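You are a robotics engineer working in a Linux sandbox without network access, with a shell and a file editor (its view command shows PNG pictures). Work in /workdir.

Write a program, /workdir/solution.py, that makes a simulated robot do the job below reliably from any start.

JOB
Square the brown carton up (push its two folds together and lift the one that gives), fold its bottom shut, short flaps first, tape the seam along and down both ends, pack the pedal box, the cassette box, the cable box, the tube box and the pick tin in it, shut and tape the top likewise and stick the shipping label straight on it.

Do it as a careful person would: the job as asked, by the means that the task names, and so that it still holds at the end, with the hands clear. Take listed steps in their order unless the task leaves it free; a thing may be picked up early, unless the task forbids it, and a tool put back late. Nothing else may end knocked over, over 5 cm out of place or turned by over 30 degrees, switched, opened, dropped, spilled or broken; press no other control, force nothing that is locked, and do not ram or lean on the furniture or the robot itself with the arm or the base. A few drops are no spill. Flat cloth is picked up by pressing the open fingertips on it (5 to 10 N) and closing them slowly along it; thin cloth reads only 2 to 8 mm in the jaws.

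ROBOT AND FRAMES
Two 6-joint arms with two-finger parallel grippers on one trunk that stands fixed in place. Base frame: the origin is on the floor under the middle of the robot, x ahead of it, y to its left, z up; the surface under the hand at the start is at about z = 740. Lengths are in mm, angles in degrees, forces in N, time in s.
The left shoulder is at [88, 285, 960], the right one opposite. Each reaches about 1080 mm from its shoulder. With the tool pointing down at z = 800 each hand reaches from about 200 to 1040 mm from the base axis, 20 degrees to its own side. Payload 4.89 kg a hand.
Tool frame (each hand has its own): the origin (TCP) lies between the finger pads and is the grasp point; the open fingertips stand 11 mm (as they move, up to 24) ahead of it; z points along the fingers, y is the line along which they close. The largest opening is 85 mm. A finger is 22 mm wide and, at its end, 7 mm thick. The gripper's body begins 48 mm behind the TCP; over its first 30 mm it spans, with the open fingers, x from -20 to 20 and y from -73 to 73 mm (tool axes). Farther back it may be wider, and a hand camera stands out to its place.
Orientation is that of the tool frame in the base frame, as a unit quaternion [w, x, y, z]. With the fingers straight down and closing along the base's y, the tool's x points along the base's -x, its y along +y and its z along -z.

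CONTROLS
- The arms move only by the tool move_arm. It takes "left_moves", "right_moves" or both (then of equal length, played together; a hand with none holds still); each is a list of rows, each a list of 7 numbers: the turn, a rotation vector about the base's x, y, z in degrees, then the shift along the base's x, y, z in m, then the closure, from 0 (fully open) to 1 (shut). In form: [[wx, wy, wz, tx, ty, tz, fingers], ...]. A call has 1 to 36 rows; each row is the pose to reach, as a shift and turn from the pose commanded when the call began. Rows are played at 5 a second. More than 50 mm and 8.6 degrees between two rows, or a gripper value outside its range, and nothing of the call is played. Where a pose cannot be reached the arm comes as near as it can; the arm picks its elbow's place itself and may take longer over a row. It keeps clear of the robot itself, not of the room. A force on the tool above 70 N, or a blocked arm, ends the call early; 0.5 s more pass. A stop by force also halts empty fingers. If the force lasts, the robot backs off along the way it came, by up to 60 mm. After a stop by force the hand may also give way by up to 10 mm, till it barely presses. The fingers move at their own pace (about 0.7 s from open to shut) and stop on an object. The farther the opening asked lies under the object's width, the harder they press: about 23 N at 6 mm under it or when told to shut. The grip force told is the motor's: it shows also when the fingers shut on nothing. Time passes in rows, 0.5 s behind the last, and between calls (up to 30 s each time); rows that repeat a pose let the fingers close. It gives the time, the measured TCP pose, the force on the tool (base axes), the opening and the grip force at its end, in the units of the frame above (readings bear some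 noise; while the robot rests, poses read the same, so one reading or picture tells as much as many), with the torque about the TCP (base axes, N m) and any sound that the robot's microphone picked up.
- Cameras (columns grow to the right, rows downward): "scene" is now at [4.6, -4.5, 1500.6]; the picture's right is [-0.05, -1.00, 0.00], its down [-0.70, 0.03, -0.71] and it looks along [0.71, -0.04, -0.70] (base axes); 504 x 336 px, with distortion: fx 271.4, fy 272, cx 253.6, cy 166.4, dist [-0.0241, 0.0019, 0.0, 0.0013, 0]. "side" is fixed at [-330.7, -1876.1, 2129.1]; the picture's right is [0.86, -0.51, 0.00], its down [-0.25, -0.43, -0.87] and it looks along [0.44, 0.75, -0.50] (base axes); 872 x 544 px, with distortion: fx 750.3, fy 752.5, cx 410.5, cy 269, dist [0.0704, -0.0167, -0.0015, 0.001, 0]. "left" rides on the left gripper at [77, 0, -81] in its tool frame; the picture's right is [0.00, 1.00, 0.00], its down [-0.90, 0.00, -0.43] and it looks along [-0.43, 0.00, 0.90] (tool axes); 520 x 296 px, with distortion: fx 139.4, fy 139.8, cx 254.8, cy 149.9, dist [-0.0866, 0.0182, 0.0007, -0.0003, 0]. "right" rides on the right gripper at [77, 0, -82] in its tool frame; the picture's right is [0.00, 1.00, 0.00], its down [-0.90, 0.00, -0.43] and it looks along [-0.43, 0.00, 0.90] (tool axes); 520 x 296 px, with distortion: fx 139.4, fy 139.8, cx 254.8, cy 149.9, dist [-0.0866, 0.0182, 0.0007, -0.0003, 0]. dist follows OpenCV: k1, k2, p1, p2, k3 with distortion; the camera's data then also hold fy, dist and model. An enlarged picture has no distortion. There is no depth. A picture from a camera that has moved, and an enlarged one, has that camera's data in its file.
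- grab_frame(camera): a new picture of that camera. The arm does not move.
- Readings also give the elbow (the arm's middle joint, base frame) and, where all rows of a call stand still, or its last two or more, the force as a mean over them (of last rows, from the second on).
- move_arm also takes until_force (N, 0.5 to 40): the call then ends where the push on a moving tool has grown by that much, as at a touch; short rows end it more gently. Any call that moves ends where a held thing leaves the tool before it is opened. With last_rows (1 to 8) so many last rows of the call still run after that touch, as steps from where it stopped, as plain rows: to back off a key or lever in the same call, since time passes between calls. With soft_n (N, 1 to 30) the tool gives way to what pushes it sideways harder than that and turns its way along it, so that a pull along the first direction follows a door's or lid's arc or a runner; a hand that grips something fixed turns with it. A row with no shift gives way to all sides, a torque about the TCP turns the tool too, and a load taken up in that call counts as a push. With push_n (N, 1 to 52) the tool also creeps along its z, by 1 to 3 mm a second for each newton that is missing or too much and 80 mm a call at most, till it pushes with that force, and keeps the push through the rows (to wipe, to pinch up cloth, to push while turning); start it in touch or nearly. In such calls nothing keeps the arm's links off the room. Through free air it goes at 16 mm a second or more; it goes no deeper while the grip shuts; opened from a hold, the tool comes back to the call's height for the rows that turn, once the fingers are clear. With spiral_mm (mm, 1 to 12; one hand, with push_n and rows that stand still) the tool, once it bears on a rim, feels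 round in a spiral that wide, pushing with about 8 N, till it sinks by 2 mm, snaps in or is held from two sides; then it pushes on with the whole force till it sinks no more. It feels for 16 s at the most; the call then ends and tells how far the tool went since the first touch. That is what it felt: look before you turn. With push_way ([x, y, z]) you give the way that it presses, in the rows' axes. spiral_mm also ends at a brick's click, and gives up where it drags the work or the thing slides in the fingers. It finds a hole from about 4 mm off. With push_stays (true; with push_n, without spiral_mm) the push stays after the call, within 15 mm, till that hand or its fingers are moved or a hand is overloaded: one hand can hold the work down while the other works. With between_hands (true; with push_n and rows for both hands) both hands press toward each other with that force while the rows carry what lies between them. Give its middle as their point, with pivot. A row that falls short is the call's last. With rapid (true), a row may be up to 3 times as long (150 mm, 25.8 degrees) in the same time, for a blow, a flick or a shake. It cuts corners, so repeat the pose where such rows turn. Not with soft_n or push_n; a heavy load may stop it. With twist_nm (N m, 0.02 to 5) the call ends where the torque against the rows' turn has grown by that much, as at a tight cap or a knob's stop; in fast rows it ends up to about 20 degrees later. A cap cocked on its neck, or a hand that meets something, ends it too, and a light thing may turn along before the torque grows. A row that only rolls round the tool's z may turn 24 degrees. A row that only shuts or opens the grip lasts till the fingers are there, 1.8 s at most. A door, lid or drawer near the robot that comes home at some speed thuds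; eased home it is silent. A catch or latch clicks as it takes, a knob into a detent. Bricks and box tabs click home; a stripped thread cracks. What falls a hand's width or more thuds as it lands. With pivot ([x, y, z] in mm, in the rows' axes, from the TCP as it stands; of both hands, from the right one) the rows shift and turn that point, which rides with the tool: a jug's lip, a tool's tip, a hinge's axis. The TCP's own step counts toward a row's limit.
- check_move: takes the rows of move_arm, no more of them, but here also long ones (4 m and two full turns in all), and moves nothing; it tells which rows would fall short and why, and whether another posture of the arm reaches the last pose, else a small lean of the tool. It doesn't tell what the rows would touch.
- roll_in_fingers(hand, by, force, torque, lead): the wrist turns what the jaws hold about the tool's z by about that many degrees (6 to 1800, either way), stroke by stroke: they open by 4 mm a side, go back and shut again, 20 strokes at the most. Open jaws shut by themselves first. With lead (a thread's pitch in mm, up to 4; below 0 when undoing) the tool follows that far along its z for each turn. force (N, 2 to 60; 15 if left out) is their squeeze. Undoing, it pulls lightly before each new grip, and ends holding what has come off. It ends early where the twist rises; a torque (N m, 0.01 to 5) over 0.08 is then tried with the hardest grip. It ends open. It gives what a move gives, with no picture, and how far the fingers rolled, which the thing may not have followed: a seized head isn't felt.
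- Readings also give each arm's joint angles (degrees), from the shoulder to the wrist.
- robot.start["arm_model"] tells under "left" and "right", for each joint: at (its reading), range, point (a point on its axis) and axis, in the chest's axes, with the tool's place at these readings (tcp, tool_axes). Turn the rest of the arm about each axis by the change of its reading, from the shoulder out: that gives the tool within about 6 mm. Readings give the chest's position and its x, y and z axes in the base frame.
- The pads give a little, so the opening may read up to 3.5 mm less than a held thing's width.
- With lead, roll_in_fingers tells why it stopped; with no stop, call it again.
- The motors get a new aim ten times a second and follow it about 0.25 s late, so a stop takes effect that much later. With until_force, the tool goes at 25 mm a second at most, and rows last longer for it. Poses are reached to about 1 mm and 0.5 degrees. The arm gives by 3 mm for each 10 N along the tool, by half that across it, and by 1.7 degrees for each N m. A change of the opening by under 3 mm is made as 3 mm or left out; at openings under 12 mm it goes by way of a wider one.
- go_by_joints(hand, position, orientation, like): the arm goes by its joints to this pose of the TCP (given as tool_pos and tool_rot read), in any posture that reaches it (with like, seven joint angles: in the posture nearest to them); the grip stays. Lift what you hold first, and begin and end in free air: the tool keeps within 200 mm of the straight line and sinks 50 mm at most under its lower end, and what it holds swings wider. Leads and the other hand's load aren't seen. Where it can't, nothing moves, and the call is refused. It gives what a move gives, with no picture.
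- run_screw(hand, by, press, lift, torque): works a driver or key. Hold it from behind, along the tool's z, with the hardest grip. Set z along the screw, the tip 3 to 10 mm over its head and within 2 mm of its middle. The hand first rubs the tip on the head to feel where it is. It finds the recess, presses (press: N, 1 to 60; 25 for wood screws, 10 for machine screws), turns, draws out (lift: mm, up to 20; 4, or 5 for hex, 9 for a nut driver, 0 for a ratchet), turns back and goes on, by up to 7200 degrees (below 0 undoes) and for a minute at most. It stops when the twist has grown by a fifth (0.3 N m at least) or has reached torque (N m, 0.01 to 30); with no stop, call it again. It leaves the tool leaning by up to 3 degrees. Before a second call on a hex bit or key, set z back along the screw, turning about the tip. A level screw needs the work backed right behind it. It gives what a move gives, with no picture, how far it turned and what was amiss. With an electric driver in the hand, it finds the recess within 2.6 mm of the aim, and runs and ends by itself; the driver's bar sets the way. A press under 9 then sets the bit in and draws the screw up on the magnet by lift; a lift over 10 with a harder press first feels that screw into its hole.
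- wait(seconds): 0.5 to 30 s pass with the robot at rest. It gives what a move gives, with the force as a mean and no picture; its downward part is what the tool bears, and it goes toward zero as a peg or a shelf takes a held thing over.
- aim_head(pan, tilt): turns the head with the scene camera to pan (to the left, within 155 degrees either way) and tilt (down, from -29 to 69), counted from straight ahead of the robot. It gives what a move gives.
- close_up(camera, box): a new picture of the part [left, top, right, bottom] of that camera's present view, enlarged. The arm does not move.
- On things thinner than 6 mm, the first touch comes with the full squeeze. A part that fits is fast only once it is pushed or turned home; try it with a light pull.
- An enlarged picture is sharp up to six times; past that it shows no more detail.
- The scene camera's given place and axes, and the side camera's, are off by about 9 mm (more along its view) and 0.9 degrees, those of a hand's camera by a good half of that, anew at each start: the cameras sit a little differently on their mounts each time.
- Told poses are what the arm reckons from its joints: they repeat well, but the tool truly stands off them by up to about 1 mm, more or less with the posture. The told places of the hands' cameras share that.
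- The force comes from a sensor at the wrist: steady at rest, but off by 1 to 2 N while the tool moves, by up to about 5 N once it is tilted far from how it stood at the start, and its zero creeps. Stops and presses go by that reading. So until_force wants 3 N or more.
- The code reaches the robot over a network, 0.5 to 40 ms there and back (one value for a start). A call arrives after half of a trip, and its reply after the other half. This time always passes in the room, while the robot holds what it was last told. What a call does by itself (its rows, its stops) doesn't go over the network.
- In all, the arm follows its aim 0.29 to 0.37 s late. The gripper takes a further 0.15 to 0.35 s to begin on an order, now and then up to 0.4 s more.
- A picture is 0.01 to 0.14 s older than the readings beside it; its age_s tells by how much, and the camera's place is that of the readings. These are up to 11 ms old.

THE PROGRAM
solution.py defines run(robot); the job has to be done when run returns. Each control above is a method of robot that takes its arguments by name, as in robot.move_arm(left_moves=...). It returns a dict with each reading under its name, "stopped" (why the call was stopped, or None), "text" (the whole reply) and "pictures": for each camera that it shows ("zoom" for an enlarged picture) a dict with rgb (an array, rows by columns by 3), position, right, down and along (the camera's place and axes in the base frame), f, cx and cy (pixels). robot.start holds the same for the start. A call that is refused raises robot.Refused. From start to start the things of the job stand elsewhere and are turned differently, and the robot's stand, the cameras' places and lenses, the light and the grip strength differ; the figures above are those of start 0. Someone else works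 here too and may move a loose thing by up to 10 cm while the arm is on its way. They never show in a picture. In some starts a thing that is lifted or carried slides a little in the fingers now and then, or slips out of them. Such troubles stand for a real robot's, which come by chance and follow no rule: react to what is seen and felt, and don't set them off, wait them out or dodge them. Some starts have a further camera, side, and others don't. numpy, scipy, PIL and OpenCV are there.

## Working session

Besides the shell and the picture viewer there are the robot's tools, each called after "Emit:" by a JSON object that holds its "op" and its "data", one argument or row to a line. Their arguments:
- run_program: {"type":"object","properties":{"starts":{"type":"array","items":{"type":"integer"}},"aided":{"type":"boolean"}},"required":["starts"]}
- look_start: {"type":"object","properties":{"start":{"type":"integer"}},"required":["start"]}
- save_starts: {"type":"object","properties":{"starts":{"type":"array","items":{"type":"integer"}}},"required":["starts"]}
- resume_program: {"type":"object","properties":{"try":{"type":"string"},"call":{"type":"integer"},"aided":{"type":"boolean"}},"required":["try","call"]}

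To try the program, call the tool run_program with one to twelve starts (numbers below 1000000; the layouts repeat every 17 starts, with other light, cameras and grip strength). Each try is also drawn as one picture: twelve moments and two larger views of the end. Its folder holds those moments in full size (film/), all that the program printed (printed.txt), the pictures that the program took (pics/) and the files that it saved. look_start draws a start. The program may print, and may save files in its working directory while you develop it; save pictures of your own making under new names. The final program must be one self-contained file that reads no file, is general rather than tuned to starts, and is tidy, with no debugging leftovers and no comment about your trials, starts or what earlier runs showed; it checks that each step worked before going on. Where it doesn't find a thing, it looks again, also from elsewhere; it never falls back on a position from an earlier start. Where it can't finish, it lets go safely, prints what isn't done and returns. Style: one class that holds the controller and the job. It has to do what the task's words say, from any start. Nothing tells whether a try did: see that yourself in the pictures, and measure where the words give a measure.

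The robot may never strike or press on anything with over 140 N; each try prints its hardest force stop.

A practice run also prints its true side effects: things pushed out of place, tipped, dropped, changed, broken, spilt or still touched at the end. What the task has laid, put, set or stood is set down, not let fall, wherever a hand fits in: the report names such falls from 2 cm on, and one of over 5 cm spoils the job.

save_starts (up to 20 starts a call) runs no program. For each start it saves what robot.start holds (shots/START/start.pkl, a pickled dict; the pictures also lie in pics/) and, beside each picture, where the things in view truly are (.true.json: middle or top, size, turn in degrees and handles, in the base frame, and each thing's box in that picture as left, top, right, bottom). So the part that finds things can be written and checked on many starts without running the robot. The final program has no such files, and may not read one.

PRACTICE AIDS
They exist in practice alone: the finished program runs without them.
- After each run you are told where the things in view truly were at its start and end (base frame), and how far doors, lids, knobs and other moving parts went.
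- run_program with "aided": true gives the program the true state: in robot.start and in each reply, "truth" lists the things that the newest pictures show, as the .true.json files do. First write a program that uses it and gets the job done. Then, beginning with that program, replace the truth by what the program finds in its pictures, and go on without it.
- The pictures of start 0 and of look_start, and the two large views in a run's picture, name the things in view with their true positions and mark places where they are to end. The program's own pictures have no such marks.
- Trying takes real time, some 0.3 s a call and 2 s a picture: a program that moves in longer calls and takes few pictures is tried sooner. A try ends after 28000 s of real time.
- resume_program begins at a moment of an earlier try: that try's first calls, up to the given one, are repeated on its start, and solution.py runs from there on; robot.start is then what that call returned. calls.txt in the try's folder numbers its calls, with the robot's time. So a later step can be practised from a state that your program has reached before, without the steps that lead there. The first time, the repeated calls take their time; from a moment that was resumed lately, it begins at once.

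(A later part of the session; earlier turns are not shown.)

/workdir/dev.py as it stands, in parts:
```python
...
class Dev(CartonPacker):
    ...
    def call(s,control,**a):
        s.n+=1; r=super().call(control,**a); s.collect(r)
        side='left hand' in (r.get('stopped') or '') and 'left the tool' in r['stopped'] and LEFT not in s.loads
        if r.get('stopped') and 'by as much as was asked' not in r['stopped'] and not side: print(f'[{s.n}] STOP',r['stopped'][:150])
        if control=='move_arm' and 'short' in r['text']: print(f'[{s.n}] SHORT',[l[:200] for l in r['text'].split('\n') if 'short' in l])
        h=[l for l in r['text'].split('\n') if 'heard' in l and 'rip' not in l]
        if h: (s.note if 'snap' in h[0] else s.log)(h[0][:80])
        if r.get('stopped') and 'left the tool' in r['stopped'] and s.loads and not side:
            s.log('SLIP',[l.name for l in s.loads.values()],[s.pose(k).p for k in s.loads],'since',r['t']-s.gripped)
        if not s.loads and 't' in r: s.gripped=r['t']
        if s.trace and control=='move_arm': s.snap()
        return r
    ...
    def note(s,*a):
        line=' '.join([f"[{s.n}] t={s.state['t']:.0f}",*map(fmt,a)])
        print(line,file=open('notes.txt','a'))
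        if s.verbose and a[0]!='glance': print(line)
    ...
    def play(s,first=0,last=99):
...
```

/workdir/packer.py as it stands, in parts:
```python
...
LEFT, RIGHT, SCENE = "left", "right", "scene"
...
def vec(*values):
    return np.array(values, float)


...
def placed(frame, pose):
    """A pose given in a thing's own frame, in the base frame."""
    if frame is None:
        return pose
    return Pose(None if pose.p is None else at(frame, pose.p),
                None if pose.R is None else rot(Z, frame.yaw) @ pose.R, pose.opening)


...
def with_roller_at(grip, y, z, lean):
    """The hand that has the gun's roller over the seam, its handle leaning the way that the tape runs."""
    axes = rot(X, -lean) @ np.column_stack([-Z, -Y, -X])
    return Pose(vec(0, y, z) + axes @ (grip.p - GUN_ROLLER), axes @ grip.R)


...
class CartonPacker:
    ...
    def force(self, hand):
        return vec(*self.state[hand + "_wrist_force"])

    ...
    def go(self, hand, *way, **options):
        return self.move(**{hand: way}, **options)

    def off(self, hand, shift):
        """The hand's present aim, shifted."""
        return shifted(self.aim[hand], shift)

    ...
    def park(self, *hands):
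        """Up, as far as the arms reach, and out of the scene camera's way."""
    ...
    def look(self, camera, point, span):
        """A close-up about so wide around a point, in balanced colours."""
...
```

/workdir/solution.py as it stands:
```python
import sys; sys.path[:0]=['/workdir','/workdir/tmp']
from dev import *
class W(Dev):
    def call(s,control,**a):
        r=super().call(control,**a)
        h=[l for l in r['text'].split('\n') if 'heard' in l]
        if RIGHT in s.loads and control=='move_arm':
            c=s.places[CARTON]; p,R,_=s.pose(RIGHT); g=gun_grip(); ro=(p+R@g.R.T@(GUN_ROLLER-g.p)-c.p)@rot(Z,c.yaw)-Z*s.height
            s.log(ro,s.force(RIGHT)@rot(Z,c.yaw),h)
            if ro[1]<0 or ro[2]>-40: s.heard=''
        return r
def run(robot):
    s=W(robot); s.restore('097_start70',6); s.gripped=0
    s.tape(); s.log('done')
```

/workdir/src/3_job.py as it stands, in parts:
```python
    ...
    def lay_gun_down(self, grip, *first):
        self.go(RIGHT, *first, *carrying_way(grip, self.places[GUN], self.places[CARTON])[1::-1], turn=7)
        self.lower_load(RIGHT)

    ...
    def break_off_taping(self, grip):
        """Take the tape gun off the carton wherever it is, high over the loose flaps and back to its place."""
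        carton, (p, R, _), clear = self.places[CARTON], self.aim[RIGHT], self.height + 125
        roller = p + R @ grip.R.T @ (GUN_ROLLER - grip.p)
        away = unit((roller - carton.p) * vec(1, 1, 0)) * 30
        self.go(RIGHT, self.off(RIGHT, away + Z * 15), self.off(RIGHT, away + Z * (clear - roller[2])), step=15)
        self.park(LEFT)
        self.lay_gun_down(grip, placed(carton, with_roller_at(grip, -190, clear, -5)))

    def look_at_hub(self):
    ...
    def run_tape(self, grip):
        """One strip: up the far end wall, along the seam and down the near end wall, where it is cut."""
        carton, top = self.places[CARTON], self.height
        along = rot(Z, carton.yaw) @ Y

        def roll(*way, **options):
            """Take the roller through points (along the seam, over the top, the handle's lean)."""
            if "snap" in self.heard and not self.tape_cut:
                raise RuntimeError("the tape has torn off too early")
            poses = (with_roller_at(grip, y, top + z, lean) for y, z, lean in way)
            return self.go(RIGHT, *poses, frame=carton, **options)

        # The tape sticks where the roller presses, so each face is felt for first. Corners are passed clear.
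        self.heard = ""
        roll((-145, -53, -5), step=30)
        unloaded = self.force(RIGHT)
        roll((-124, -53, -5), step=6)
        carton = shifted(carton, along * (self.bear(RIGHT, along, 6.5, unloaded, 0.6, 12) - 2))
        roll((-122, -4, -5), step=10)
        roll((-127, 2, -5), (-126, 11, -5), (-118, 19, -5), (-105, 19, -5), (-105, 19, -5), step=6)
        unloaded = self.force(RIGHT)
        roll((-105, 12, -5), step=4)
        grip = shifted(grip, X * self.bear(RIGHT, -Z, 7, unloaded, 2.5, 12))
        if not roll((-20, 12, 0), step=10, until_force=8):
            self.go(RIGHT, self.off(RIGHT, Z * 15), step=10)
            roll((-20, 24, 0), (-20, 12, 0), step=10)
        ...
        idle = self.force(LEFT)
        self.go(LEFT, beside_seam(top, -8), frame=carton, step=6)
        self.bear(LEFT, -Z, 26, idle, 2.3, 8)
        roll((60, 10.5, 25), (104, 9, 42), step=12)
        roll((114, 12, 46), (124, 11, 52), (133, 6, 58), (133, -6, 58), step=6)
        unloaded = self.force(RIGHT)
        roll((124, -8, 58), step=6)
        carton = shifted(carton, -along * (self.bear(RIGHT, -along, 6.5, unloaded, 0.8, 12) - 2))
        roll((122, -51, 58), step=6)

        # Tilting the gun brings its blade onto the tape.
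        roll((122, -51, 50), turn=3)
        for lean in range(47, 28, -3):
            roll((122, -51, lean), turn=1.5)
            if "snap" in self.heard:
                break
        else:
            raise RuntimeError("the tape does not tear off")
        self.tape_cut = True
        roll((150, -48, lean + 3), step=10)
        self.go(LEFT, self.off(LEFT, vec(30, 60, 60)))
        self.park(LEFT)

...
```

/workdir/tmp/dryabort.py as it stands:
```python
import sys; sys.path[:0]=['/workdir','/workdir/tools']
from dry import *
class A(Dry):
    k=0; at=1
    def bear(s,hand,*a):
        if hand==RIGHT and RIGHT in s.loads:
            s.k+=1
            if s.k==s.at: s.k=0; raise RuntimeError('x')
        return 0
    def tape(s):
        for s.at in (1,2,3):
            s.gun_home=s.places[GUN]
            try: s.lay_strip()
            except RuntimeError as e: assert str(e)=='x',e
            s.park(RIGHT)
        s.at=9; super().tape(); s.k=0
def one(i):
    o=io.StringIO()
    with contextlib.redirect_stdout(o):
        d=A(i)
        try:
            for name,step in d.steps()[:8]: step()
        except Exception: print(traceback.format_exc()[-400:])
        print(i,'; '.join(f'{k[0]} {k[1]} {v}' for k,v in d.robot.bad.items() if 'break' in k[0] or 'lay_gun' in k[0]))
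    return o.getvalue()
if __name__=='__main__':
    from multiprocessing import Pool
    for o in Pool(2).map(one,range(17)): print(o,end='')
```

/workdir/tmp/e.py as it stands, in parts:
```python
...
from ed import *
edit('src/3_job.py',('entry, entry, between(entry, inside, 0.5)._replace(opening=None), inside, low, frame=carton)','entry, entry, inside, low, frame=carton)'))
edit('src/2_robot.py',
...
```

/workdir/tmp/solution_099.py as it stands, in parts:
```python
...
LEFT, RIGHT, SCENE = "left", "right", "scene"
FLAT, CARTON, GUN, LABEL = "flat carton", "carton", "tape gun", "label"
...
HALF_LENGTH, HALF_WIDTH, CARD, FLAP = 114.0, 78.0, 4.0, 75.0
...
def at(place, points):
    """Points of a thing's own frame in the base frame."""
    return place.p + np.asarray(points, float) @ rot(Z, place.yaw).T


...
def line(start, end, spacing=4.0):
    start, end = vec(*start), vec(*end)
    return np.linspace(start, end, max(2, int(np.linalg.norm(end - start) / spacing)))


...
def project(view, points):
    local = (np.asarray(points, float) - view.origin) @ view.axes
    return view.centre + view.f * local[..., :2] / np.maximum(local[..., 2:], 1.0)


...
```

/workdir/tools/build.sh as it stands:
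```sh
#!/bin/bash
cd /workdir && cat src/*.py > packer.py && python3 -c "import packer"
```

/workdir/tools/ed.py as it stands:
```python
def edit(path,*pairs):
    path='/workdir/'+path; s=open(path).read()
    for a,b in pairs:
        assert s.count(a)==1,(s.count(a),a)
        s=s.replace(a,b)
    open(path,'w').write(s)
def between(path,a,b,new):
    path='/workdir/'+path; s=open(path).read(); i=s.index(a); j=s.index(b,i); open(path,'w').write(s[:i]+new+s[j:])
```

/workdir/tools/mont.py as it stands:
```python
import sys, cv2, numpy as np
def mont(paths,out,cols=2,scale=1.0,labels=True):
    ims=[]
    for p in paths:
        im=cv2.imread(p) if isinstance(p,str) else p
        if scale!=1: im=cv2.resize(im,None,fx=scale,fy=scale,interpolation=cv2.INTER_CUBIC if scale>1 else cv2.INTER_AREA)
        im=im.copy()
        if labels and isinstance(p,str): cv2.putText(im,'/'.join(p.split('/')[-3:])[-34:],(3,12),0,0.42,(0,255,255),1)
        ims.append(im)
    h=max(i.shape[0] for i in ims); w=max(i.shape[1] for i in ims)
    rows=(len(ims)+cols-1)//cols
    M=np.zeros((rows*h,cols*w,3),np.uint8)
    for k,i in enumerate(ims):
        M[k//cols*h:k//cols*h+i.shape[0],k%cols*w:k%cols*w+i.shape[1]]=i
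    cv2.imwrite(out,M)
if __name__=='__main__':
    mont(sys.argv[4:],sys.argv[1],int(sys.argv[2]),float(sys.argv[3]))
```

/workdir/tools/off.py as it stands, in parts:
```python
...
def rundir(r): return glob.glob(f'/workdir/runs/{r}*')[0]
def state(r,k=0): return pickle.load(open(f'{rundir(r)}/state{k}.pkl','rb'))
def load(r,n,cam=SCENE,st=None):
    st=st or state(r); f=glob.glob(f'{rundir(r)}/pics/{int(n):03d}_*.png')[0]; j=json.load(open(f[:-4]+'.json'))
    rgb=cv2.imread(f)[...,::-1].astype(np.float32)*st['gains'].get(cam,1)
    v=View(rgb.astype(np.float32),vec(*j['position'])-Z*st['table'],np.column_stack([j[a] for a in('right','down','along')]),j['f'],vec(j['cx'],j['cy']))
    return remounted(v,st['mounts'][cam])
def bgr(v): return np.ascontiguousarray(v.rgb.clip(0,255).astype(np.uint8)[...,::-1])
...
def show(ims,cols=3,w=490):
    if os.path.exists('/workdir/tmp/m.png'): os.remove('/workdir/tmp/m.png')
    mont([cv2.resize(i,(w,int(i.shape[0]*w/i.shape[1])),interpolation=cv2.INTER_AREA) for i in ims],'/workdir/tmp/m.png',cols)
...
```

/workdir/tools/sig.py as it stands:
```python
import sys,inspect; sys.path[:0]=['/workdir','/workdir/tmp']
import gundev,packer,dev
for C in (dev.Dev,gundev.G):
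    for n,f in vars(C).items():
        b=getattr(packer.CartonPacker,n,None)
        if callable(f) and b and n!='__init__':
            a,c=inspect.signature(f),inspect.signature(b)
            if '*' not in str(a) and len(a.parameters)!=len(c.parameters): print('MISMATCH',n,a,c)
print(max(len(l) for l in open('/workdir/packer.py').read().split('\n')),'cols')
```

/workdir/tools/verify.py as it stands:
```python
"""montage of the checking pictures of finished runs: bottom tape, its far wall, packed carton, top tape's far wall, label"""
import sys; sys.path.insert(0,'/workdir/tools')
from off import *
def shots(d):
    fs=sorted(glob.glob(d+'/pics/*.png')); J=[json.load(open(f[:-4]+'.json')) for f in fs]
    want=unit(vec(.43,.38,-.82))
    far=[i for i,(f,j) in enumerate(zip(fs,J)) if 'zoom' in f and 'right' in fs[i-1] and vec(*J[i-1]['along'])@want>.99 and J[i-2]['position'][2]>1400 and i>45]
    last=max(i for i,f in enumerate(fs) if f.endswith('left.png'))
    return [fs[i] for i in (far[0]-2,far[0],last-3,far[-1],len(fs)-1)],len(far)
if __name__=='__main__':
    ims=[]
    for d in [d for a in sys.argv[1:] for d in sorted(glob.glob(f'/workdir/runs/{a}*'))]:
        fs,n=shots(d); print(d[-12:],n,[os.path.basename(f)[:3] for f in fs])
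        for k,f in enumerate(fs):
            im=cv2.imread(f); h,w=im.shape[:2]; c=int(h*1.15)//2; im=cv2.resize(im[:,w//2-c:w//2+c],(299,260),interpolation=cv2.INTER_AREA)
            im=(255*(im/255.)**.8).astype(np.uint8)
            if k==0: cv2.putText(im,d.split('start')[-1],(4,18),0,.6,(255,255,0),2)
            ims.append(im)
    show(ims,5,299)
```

```bash
cd /workdir
cp tmp/solution_099.py solution.py
cat > tmp/legs.py <<'E'
"""rectified end walls after both passes"""
import sys; sys.path.insert(0,'/workdir/tools')
from off import *
from verify import shots
def wall(v,c,side,top):
    xs,zs=np.meshgrid(np.arange(-50,50,.5),np.arange(top+8,top-112,-.5))
    pts=at(c,np.stack([xs,np.full_like(xs,side*HALF_LENGTH),zs],-1).reshape(-1,3))
    px=project(v,pts).reshape(*xs.shape,2).astype(np.float32)
    im=cv2.remap(bgr(v),px[...,0],px[...,1],cv2.INTER_LINEAR).astype(np.float32)
    m=np.median(im[40:200].reshape(-1,3),0); im=(((im/m)-1)*2.2+1)*np.array([110,130,150]); im=im.clip(0,255).astype(np.uint8)
    for d in (0,30,40,50,60,106): cv2.line(im,(0,int((8+d)*2)),(14,int((8+d)*2)),(255,255,0),1); cv2.putText(im,str(d),(15,int((8+d)*2)+4),0,.35,(255,255,0))
    return im
ims=[]
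for r in sys.argv[1:]:
    d=rundir(r); fs,_=shots(d); n=[int(os.path.basename(f)[:3]) for f in fs]
    al=[int(os.path.basename(f)[:3]) for f in sorted(glob.glob(d+'/pics/*.png'))]
    for k,near,far in ((3,n[0],n[1]),(7,al[al.index(n[3])-2],n[3])):
        st=state(r,k); c=st['places'][CARTON]
        ims+=[wall(load(r,far,RIGHT,st),c,-1,st['height']),wall(load(r,near,SCENE,st),c,1,st['height'])]
    print(state(r,3)['height'],state(r,7)['height'])
show(ims,8,190)
E
python3 tmp/legs.py 097_start7{0,1,2,3,4,5}
```

```text
179.0 105.5
179.0 105.5
179.0 105.5
179.0 105.5
179.0 105.5
179.0 105.5
```

View /workdir/tmp/m.png

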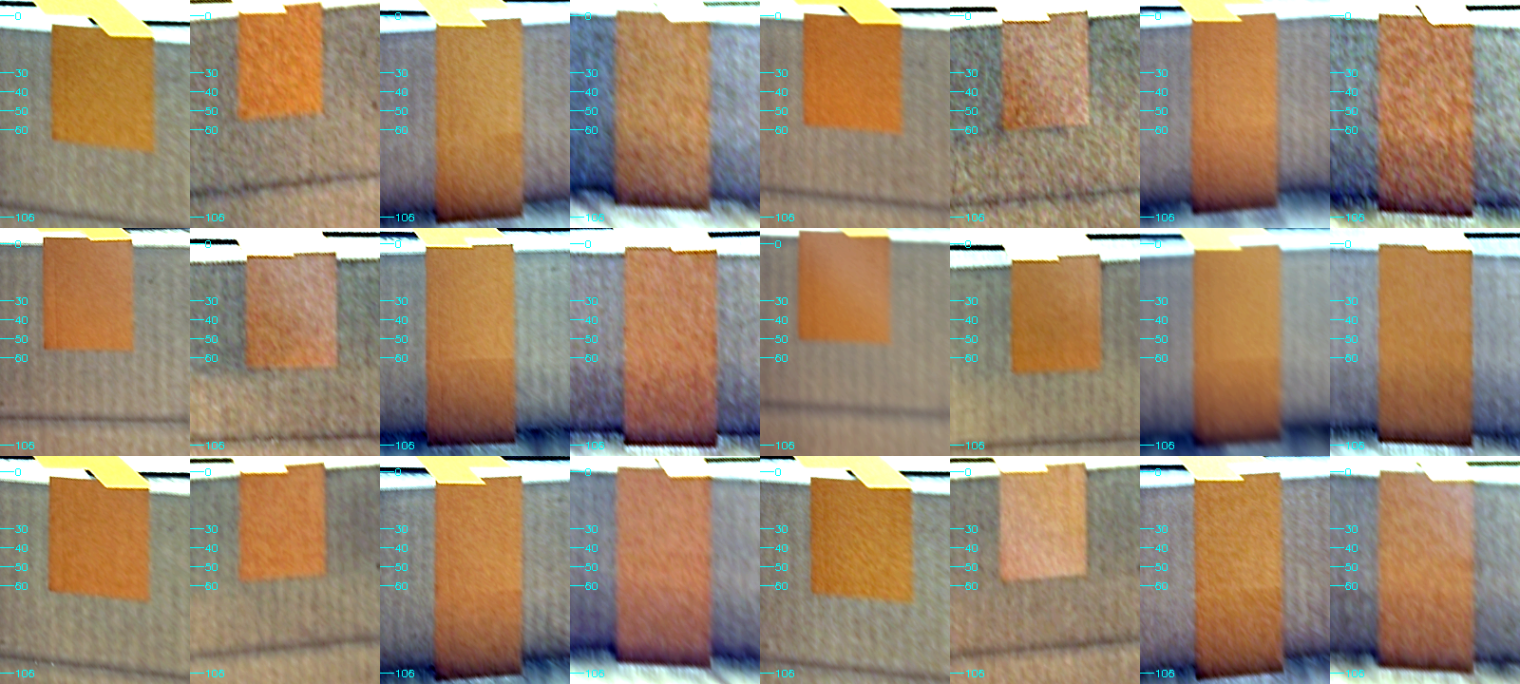

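```bash
cd /workdir && python3 - <<'E'
import sys; sys.path.insert(0,'/workdir/tools')
from ed import *
edit('src/3_job.py',
('''            if "snap" in self.heard and not self.tape_cut:
                raise RuntimeError("the tape has torn off too early")
''',''),
('''        self.heard = ""
        roll((-145, -53, -5), step=30)
        unloaded = self.force(RIGHT)
        roll((-124, -53, -5), step=6)
''','''        roll((-145, -45, -5), step=30)
        unloaded = self.force(RIGHT)
        roll((-124, -45, -5), step=6)
'''),
('''        roll((122, -51, 58), step=6)
''','''        roll((122, -45, 58), step=6)
'''),
('''        roll((122, -51, 50), turn=3)
        for lean in range(47, 28, -3):
            roll((122, -51, lean), turn=1.5)
''','''        roll((122, -45, 50), turn=3)
        self.heard = ""
        for lean in range(47, 28, -3):
            roll((122, -45, lean), turn=1.5)
'''),
('roll((150, -48, lean + 3), step=10)','roll((150, -42, lean + 3), step=10)'),
('''        """One strip: up the far end wall, along the seam and down the near end wall, where it is cut."""''',
 '''        """One strip: from the middle of the far end wall, along the seam, to the middle of the near one."""'''),
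('''        self.go(RIGHT, self.off(RIGHT, away + Z * 15), self.off(RIGHT, away + Z * (clear - roller[2])), step=15)
        self.park(LEFT)
        self.lay_gun_down(grip, placed(carton, with_roller_at(grip, -190, clear, -5)))
''','''        self.go(RIGHT, self.off(RIGHT, away + Z * 15), step=15)
        self.go(LEFT, self.off(LEFT, vec(30, 60, 60)))
        self.park(LEFT)
        self.lay_gun_down(grip, self.off(RIGHT, Z * (clear - 15 - roller[2])),
                          placed(carton, with_roller_at(grip, -190, clear, -5)))
'''))
edit('dev.py',("h=[l for l in r['text'].split('\\n') if 'heard' in l and 'rip' not in l]","h=[l for l in r['text'].split('\\n') if 'heard' in l and l.replace('rip','').strip(' ,')!='heard:']"),
("(s.note if 'snap' in h[0] else s.log)","s.log"))
E
sh tools/build.sh; python3 tools/sig.py; cat > solution.py <<'E'
import sys; sys.path[:0]=['/workdir','/workdir/tmp']
from dev import *
class W(Dev):
    cuts=0
    def attempt(s,step,*a,tries=3,**k): return super().attempt(step,*a,tries=min(tries,4),**k)
    def bear(s,hand,d,*a):
        r=super().bear(hand,d,*a)
        if hand==RIGHT and RIGHT in s.loads: s.note('bear',r)
        return r
    def survey(s):
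        super().survey(); cv2.imwrite('card.png',s.look(SCENE,vec(1080,0,100),520).rgb[...,::-1].clip(0,255))
def run(robot):
    W(robot).play(0,7)
E
(timeout 500 python3 tmp/dryabort.py | cut -c1-200)
```

```text
120 cols
0 lay_strip/break_off_taping r g_carton -5; lay_strip/break_off_taping armgap 33
1 lay_strip/break_off_taping r g_carton -5; lay_strip/break_off_taping armgap 33
2 lay_strip/break_off_taping r g_carton -5; lay_strip/break_off_taping armgap 29
3 lay_strip/break_off_taping r g_carton -5; lay_strip/break_off_taping armgap 33
4 lay_strip/break_off_taping r g_carton -5; lay_strip/break_off_taping armgap 33
5 lay_strip/break_off_taping r g_carton -5; lay_strip/break_off_taping armgap 33
6 lay_strip/break_off_taping r g_carton -5; lay_strip/break_off_taping armgap 33
7 lay_strip/break_off_taping r g_carton -5; lay_strip/break_off_taping armgap 33
8 lay_strip/break_off_taping r g_carton -5; lay_strip/break_off_taping armgap 33
9 lay_strip/break_off_taping r g_carton -5; break_off_taping/lay_gun_down r g_feeder -1; lay_strip/break_off_taping armgap 14; break_off_taping/park armgap 28; return_gun/lay_gun_down r g_feeder -1
10 lay_strip/break_off_taping r g_carton -5; lay_strip/break_off_taping armgap 25
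11 lay_strip/break_off_taping r g_carton -5; lay_strip/break_off_taping armgap 33
12 lay_strip/break_off_taping r g_carton -5; lay_strip/break_off_taping armgap 33
13 lay_strip/break_off_taping r g_carton -5; lay_strip/break_off_taping armgap 33
14 lay_strip/break_off_taping r g_carton -5; lay_strip/break_off_taping armgap 22
15 lay_strip/break_off_taping r g_carton -5; lay_strip/break_off_taping armgap 33
16 lay_strip/break_off_taping r g_carton -5; lay_strip/break_off_taping armgap 33
```

Emit:
{"op": "run_program", "data": {
  "starts": [90,91,94],
  "aided": true
}}

```text
start 90: the program ran to its end; ended at 727 s after 462 calls; force stops 0; side effects: none; picture: runs/107_start90/film.png
truly, at the start (base frame, mm): brown carton middle [626.0, 8.0, 742.0], turned -80.0 degrees; pedal box middle [720.0, 401.0, 764.0], turned -78.0 degrees; brown carton inside top [582.0, 0.0, 818.0], turned -80.0 degrees; cassette box middle [631.0, 388.0, 780.0], turned -83.0 degrees; cable box middle [535.0, 383.0, 759.0], turned -77.0 degrees; tube box middle [707.0, 286.0, 762.0], turned 7.0 degrees; pick tin middle [568.0, 272.0, 755.0], turned 13.0 degrees; shipping label middle [686.0, -529.0, 815.0], turned -109.0 degrees; brown carton back wall middle [654.0, -139.0, 751.0], turned to 178.0 degrees (shut 90.0, open 0.0); brown carton back bottom flap middle [566.0, -155.0, 751.0], turned to 0.0 degrees (shut 90.0, open 0.0); brown carton right bottom flap middle [576.0, -189.0, 744.0], turned to -0.0 degrees (shut 90.0, open 0.0); brown carton back top flap middle [741.0, -123.0, 751.0], turned to 0.0 degrees (shut 90.0, open 0.0); brown carton right top flap middle [743.0, -158.0, 744.0], turned to -0.0 degrees (shut 90.0, open 0.0); brown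 carton front bottom flap middle [539.0, -8.0, 742.0], turned to 0.0 degrees (shut 90.0, open 0.0); red tape gun middle [649.0, -335.0, 769.0], turned -14.0 degrees; brown carton left wall middle [620.0, 43.0, 748.0], turned to 2.0 degrees (shut 90.0, open 0.0)
truly, at the end (base frame, mm): brown carton middle [759.0, 43.0, 792.0], turned -42.0 degrees; pedal box middle [669.0, 32.0, 767.0], turned 48.0 degrees; brown carton inside top [707.0, -14.0, 748.0], turned -42.0 degrees; cassette box middle [776.0, -64.0, 783.0], turned 48.0 degrees; cable box middle [670.0, 29.0, 802.0], turned -132.0 degrees; tube box middle [734.0, -30.0, 764.0], turned 48.0 degrees; pick tin middle [731.0, -26.0, 793.0], turned 49.0 degrees; shipping label middle [686.0, -529.0, 815.0], turned -109.0 degrees; label feeder middle [688.0, -530.0, 777.0], turned -109.0 degrees; red tape gun middle [651.0, -336.0, 769.0], turned -14.0 degrees; white order tray middle [632.0, 347.0, 746.0], turned -81.0 degrees
truly, parts that move: brown carton back wall turns from 90 (shut) to 0 (open) degrees: 178 at the start, 87.6 to 178 on the way, 92.4 at the end; brown carton back bottom flap turns from 90 (shut) to 0 (open) degrees: 0 at the start, 0 to 90.3 on the way, 90 at the end; brown carton right bottom flap turns from 90 (shut) to 0 (open) degrees: -0 at the start, -0 to 98.2 on the way, 89.7 at the end; brown carton back top flap turns from 90 (shut) to 0 (open) degrees: 0 at the start, -38.5 to 90.3 on the way, 90.2 at the end; brown carton right top flap turns from 90 (shut) to 0 (open) degrees: -0 at the start, -0 to 98.3 on the way, 90 at the end; brown carton front bottom flap turns from 90 (shut) to 0 (open) degrees: 0 at the start, 0 to 90.3 on the way, 90 at the end; brown carton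 left wall turns from 90 (shut) to 0 (open) degrees: 2 at the start, 2 to 92.4 on the way, 87.6 at the end; brown carton left bottom flap turns from 90 (shut) to 0 (open) degrees: 0 at the start, 0 to 98.3 on the way, 89.7 at the end
[ WARN:0@61.357] global loadsave.cpp:1063 imwrite_ Unsupported depth image for selected encoder is fallbacked to CV_8U.
[89] STOP stopped in row 3 (right hand): the held thing left the tool; the commanded pose is now the measured one
[152] t=226 heard: snap
Trying again: the fingers do not get round the cable box.
[441] t=686 heard: snap
[462] t=727 ALL DONE

start 91: the program ran to its end; ended at 780 s after 464 calls; force stops 0; side effects: none; picture: runs/107_start91/film.png
truly, at the start (base frame, mm): brown carton middle [644.0, 69.0, 742.0], turned -71.0 degrees; pedal box middle [823.0, 439.0, 764.0], turned -84.0 degrees; brown carton inside top [602.0, 55.0, 818.0], turned -71.0 degrees; cassette box middle [733.0, 435.0, 780.0], turned -89.0 degrees; cable box middle [637.0, 440.0, 759.0], turned -83.0 degrees; tube box middle [798.0, 326.0, 762.0], turned 1.0 degrees; pick tin middle [658.0, 326.0, 755.0], turned 7.0 degrees; shipping label middle [697.0, -521.0, 815.0], turned -63.0 degrees; brown carton back bottom flap middle [608.0, -102.0, 751.0], turned to 0.0 degrees (shut 90.0, open 0.0); white order tray middle [730.0, 395.0, 746.0], turned -87.0 degrees; brown carton back wall middle [692.0, -73.0, 751.0], turned to 178.0 degrees (shut 90.0, open 0.0); brown carton front bottom flap middle [560.0, 40.0, 742.0], turned to 0.0 degrees (shut 90.0, open 0.0); brown carton left bottom flap middle [552.0, 75.0, 748.0], turned to 0.0 degrees (shut 90.0, open 0.0); brown carton left wall middle [633.0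, 102.0, 748.0], turned to 2.0 degrees (shut 90.0, open 0.0); brown carton back top flap middle [776.0, -45.0, 751.0], turned to 0.0 degrees (shut 90.0, open 0.0); brown carton front top flap middle [728.0, 97.0, 742.0], turned to 0.0 degrees (shut 90.0, open 0.0)
truly, at the end (base frame, mm): brown carton middle [761.0, 46.0, 792.0], turned -42.0 degrees; pedal box middle [671.0, 34.0, 767.0], turned 48.0 degrees; brown carton inside top [710.0, -11.0, 748.0], turned -42.0 degrees; cassette box middle [778.0, -62.0, 783.0], turned 48.0 degrees; cable box middle [740.0, -19.0, 761.0], turned 48.0 degrees; tube box middle [668.0, 36.0, 805.0], turned 48.0 degrees; pick tin middle [736.0, -24.0, 787.0], turned 49.0 degrees; shipping label middle [697.0, -521.0, 815.0], turned -63.0 degrees; label feeder middle [699.0, -520.0, 777.0], turned -63.0 degrees; white order tray middle [730.0, 395.0, 746.0], turned -87.0 degrees; red tape gun middle [681.0, -308.0, 769.0], turned 7.0 degrees
truly, parts that move: brown carton back bottom flap turns from 90 (shut) to 0 (open) degrees: 0 at the start, 0 to 90.3 on the way, 90 at the end; brown carton back wall turns from 90 (shut) to 0 (open) degrees: 178 at the start, 87.2 to 178 on the way, 92.5 at the end; brown carton front bottom flap turns from 90 (shut) to 0 (open) degrees: 0 at the start, 0 to 90.3 on the way, 90 at the end; brown carton left bottom flap turns from 90 (shut) to 0 (open) degrees: 0 at the start, 0 to 99.5 on the way, 89.7 at the end; brown carton left wall turns from 90 (shut) to 0 (open) degrees: 2 at the start, 2 to 92.9 on the way, 87.5 at the end; brown carton back top flap turns from 90 (shut) to 0 (open) degrees: 0 at the start, -38.7 to 90.3 on the way, 90.2 at the end; brown carton front top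 flap turns from 90 (shut) to 0 (open) degrees: 0 at the start, 0 to 90.3 on the way, 90.3 at the end; brown carton left top flap turns from 90 (shut) to 0 (open) degrees: 0 at the start, 0 to 99.2 on the way, 90 at the end
[ WARN:0@65.167] global loadsave.cpp:1063 imwrite_ Unsupported depth image for selected encoder is fallbacked to CV_8U.
[67] t=47 MISS flat carton (667,-2,20.0) 0.15
[166] t=259 heard: snap
[433] t=720 heard: snap
[464] t=780 ALL DONE

start 94: the program ran to its end; ended at 698 s after 427 calls; force stops 0; side effects: none; picture: runs/107_start94/film.png
truly, at the start (base frame, mm): brown carton middle [781.0, 174.0, 742.0], turned -97.0 degrees; pedal box middle [681.0, 445.0, 764.0], turned 91.0 degrees; brown carton inside top [737.0, 179.0, 818.0], turned -97.0 degrees; cassette box middle [771.0, 442.0, 780.0], turned 86.0 degrees; cable box middle [865.0, 428.0, 759.0], turned 92.0 degrees; tube box middle [715.0, 556.0, 762.0], turned 176.0 degrees; pick tin middle [855.0, 543.0, 755.0], turned -178.0 degrees; shipping label middle [838.0, -374.0, 815.0], turned -67.0 degrees; brown carton back bottom flap middle [674.0, 36.0, 751.0], turned to 0.0 degrees (shut 90.0, open 0.0); white order tray middle [777.0, 481.0, 746.0], turned 88.0 degrees; brown carton back wall middle [762.0, 25.0, 751.0], turned to 178.0 degrees (shut 90.0, open 0.0); brown carton front bottom flap middle [693.0, 185.0, 742.0], turned to 0.0 degrees (shut 90.0, open 0.0); red tape gun middle [786.0, -184.0, 769.0], turned -6.0 degrees; brown carton left bottom flap middle [701.0, 219.0, 748.0], turned to 0.0 degrees (shut 90.0, open 0.0); brown carton back top flap middle [851.0, 14.0, 751.0], turned to 0.0 degrees (shut 90.0, open 0.0); brown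 carton left wall middle [785.0, 208.0, 748.0], turned to 2.0 degrees (shut 90.0, open 0.0)
truly, at the end (base frame, mm): brown carton middle [766.0, 72.0, 792.0], turned -42.0 degrees; pedal box middle [679.0, 61.0, 767.0], turned -131.0 degrees; brown carton inside top [715.0, 15.0, 748.0], turned -42.0 degrees; cassette box middle [783.0, -34.0, 783.0], turned 48.0 degrees; cable box middle [741.0, 7.0, 761.0], turned -131.0 degrees; tube box middle [675.0, 65.0, 805.0], turned -131.0 degrees; pick tin middle [743.0, 6.0, 787.0], turned -130.0 degrees; shipping label middle [838.0, -374.0, 815.0], turned -67.0 degrees; white order tray middle [777.0, 481.0, 746.0], turned 88.0 degrees; label feeder middle [841.0, -373.0, 777.0], turned -67.0 degrees
truly, parts that move: brown carton back bottom flap turns from 90 (shut) to 0 (open) degrees: 0 at the start, 0 to 90.3 on the way, 90 at the end; brown carton back wall turns from 90 (shut) to 0 (open) degrees: 178 at the start, 88.5 to 178 on the way, 91.8 at the end; brown carton front bottom flap turns from 90 (shut) to 0 (open) degrees: 0 at the start, -1.1 to 90.3 on the way, 90 at the end; brown carton left bottom flap turns from 90 (shut) to 0 (open) degrees: 0 at the start, 0 to 98.9 on the way, 89.7 at the end; brown carton back top flap turns from 90 (shut) to 0 (open) degrees: 0 at the start, -38.1 to 90.3 on the way, 90.2 at the end; brown carton left wall turns from 90 (shut) to 0 (open) degrees: 2 at the start, 2 to 91.6 on the way, 88.2 at the end; brown carton left top flap turns from 90 (shut) to 0 (open) degrees: 0 at the start, 0 to 98.9 on the way, 90 at the end; brown carton front top flap turns from 90 (shut) to 0 (open) degrees: 0 at the start, 0 to 90.3 on the way, 90.3 at the end
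[ WARN:0@61.826] global loadsave.cpp:1063 imwrite_ Unsupported depth image for selected encoder is fallbacked to CV_8U.
[158] t=238 heard: snap
[406] t=657 heard: snap
[427] t=698 ALL DONE
```

```bash
cd /workdir && ls runs | tail -8 && cat tmp/legs.py && cat tools/verify.py
```

```text
105_start96
105_start97
105_start98
105_start99
106_start70
107_start90
107_start91
107_start94
"""rectified end walls after both passes"""
import sys; sys.path.insert(0,'/workdir/tools')
from off import *
from verify import shots
def wall(v,c,side,top):
    xs,zs=np.meshgrid(np.arange(-50,50,.5),np.arange(top+8,top-112,-.5))
    pts=at(c,np.stack([xs,np.full_like(xs,side*HALF_LENGTH),zs],-1).reshape(-1,3))
    px=project(v,pts).reshape(*xs.shape,2).astype(np.float32)
    im=cv2.remap(bgr(v),px[...,0],px[...,1],cv2.INTER_LINEAR).astype(np.float32)
    m=np.median(im[40:200].reshape(-1,3),0); im=(((im/m)-1)*2.2+1)*np.array([110,130,150]); im=im.clip(0,255).astype(np.uint8)
    for d in (0,30,40,50,60,106): cv2.line(im,(0,int((8+d)*2)),(14,int((8+d)*2)),(255,255,0),1); cv2.putText(im,str(d),(15,int((8+d)*2)+4),0,.35,(255,255,0))
    return im
ims=[]
for r in sys.argv[1:]:
    d=rundir(r); fs,_=shots(d); n=[int(os.path.basename(f)[:3]) for f in fs]
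    al=[int(os.path.basename(f)[:3]) for f in sorted(glob.glob(d+'/pics/*.png'))]
    for k,near,far in ((3,n[0],n[1]),(7,al[al.index(n[3])-2],n[3])):
        st=state(r,k); c=st['places'][CARTON]
        ims+=[wall(load(r,far,RIGHT,st),c,-1,st['height']),wall(load(r,near,SCENE,st),c,1,st['height'])]
    print(state(r,3)['height'],state(r,7)['height'])
show(ims,8,190)
"""montage of the checking pictures of finished runs: bottom tape, its far wall, packed carton, top tape's far wall, label"""
import sys; sys.path.insert(0,'/workdir/tools')
from off import *
def shots(d):
    fs=sorted(glob.glob(d+'/pics/*.png')); J=[json.load(open(f[:-4]+'.json')) for f in fs]
    want=unit(vec(.43,.38,-.82))
    far=[i for i,(f,j) in enumerate(zip(fs,J)) if 'zoom' in f and 'right' in fs[i-1] and vec(*J[i-1]['along'])@want>.99 and J[i-2]['position'][2]>1400 and i>45]
    last=max(i for i,f in enumerate(fs) if f.endswith('left.png'))
    return [fs[i] for i in (far[0]-2,far[0],last-3,far[-1],len(fs)-1)],len(far)
if __name__=='__main__':
    ims=[]
    for d in [d for a in sys.argv[1:] for d in sorted(glob.glob(f'/workdir/runs/{a}*'))]:
        fs,n=shots(d); print(d[-12:],n,[os.path.basename(f)[:3] for f in fs])
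        for k,f in enumerate(fs):
            im=cv2.imread(f); h,w=im.shape[:2]; c=int(h*1.15)//2; im=cv2.resize(im[:,w//2-c:w//2+c],(299,260),interpolation=cv2.INTER_AREA)
            im=(255*(im/255.)**.8).astype(np.uint8)
            if k==0: cv2.putText(im,d.split('start')[-1],(4,18),0,.6,(255,255,0),2)
            ims.append(im)
    show(ims,5,299)
```

```bash
cd /workdir && ls runs/107_start90 runs/107_start90/pics | head -100; cat solution.py | head -20
```

```text
runs/107_start90:
calls.txt
card.png
film
film.png
notes.txt
pics
printed.txt
solution.py
state0.pkl
state1.pkl
state2.pkl
state3.pkl
state4.pkl
state5.pkl
state6.pkl
state7.pkl

runs/107_start90/pics:
000_left.json
000_left.png
000_right.json
000_right.png
000_scene.json
000_scene.png
000_side.json
000_side.png
005_scene.json
005_scene.png
006_zoom.json
006_zoom.png
007_zoom.json
007_zoom.png
008_zoom.json
008_zoom.png
009_zoom.json
009_zoom.png
010_zoom.json
010_zoom.png
011_zoom.json
011_zoom.png
012_zoom.json
012_zoom.png
013_zoom.json
013_zoom.png
014_zoom.json
014_zoom.png
015_zoom.json
015_zoom.png
016_zoom.json
016_zoom.png
017_zoom.json
017_zoom.png
018_zoom.json
018_zoom.png
019_zoom.json
019_zoom.png
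020_zoom.json
020_zoom.png
021_zoom.json
021_zoom.png
022_zoom.json
022_zoom.png
024_left.json
024_left.png
025_zoom.json
025_zoom.png
026_right.json
026_right.png
027_zoom.json
027_zoom.png
030_left.json
030_left.png
031_zoom.json
031_zoom.png
032_right.json
032_right.png
033_zoom.json
033_zoom.png
035_left.json
035_left.png
036_zoom.json
036_zoom.png
037_right.json
037_right.png
038_zoom.json
038_zoom.png
042_zoom.json
042_zoom.png
043_zoom.json
043_zoom.png
044_zoom.json
044_zoom.png
045_zoom.json
045_zoom.png
046_zoom.json
046_zoom.png
047_zoom.json
047_zoom.png
048_zoom.json
import sys; sys.path[:0]=['/workdir','/workdir/tmp']
from dev import *
class W(Dev):
    cuts=0
    def attempt(s,step,*a,tries=3,**k): return super().attempt(step,*a,tries=min(tries,4),**k)
    def bear(s,hand,d,*a):
        r=super().bear(hand,d,*a)
        if hand==RIGHT and RIGHT in s.loads: s.note('bear',r)
        return r
    def survey(s):
        super().survey(); cv2.imwrite('card.png',s.look(SCENE,vec(1080,0,100),520).rgb[...,::-1].clip(0,255))
def run(robot):
    W(robot).play(0,7)
```

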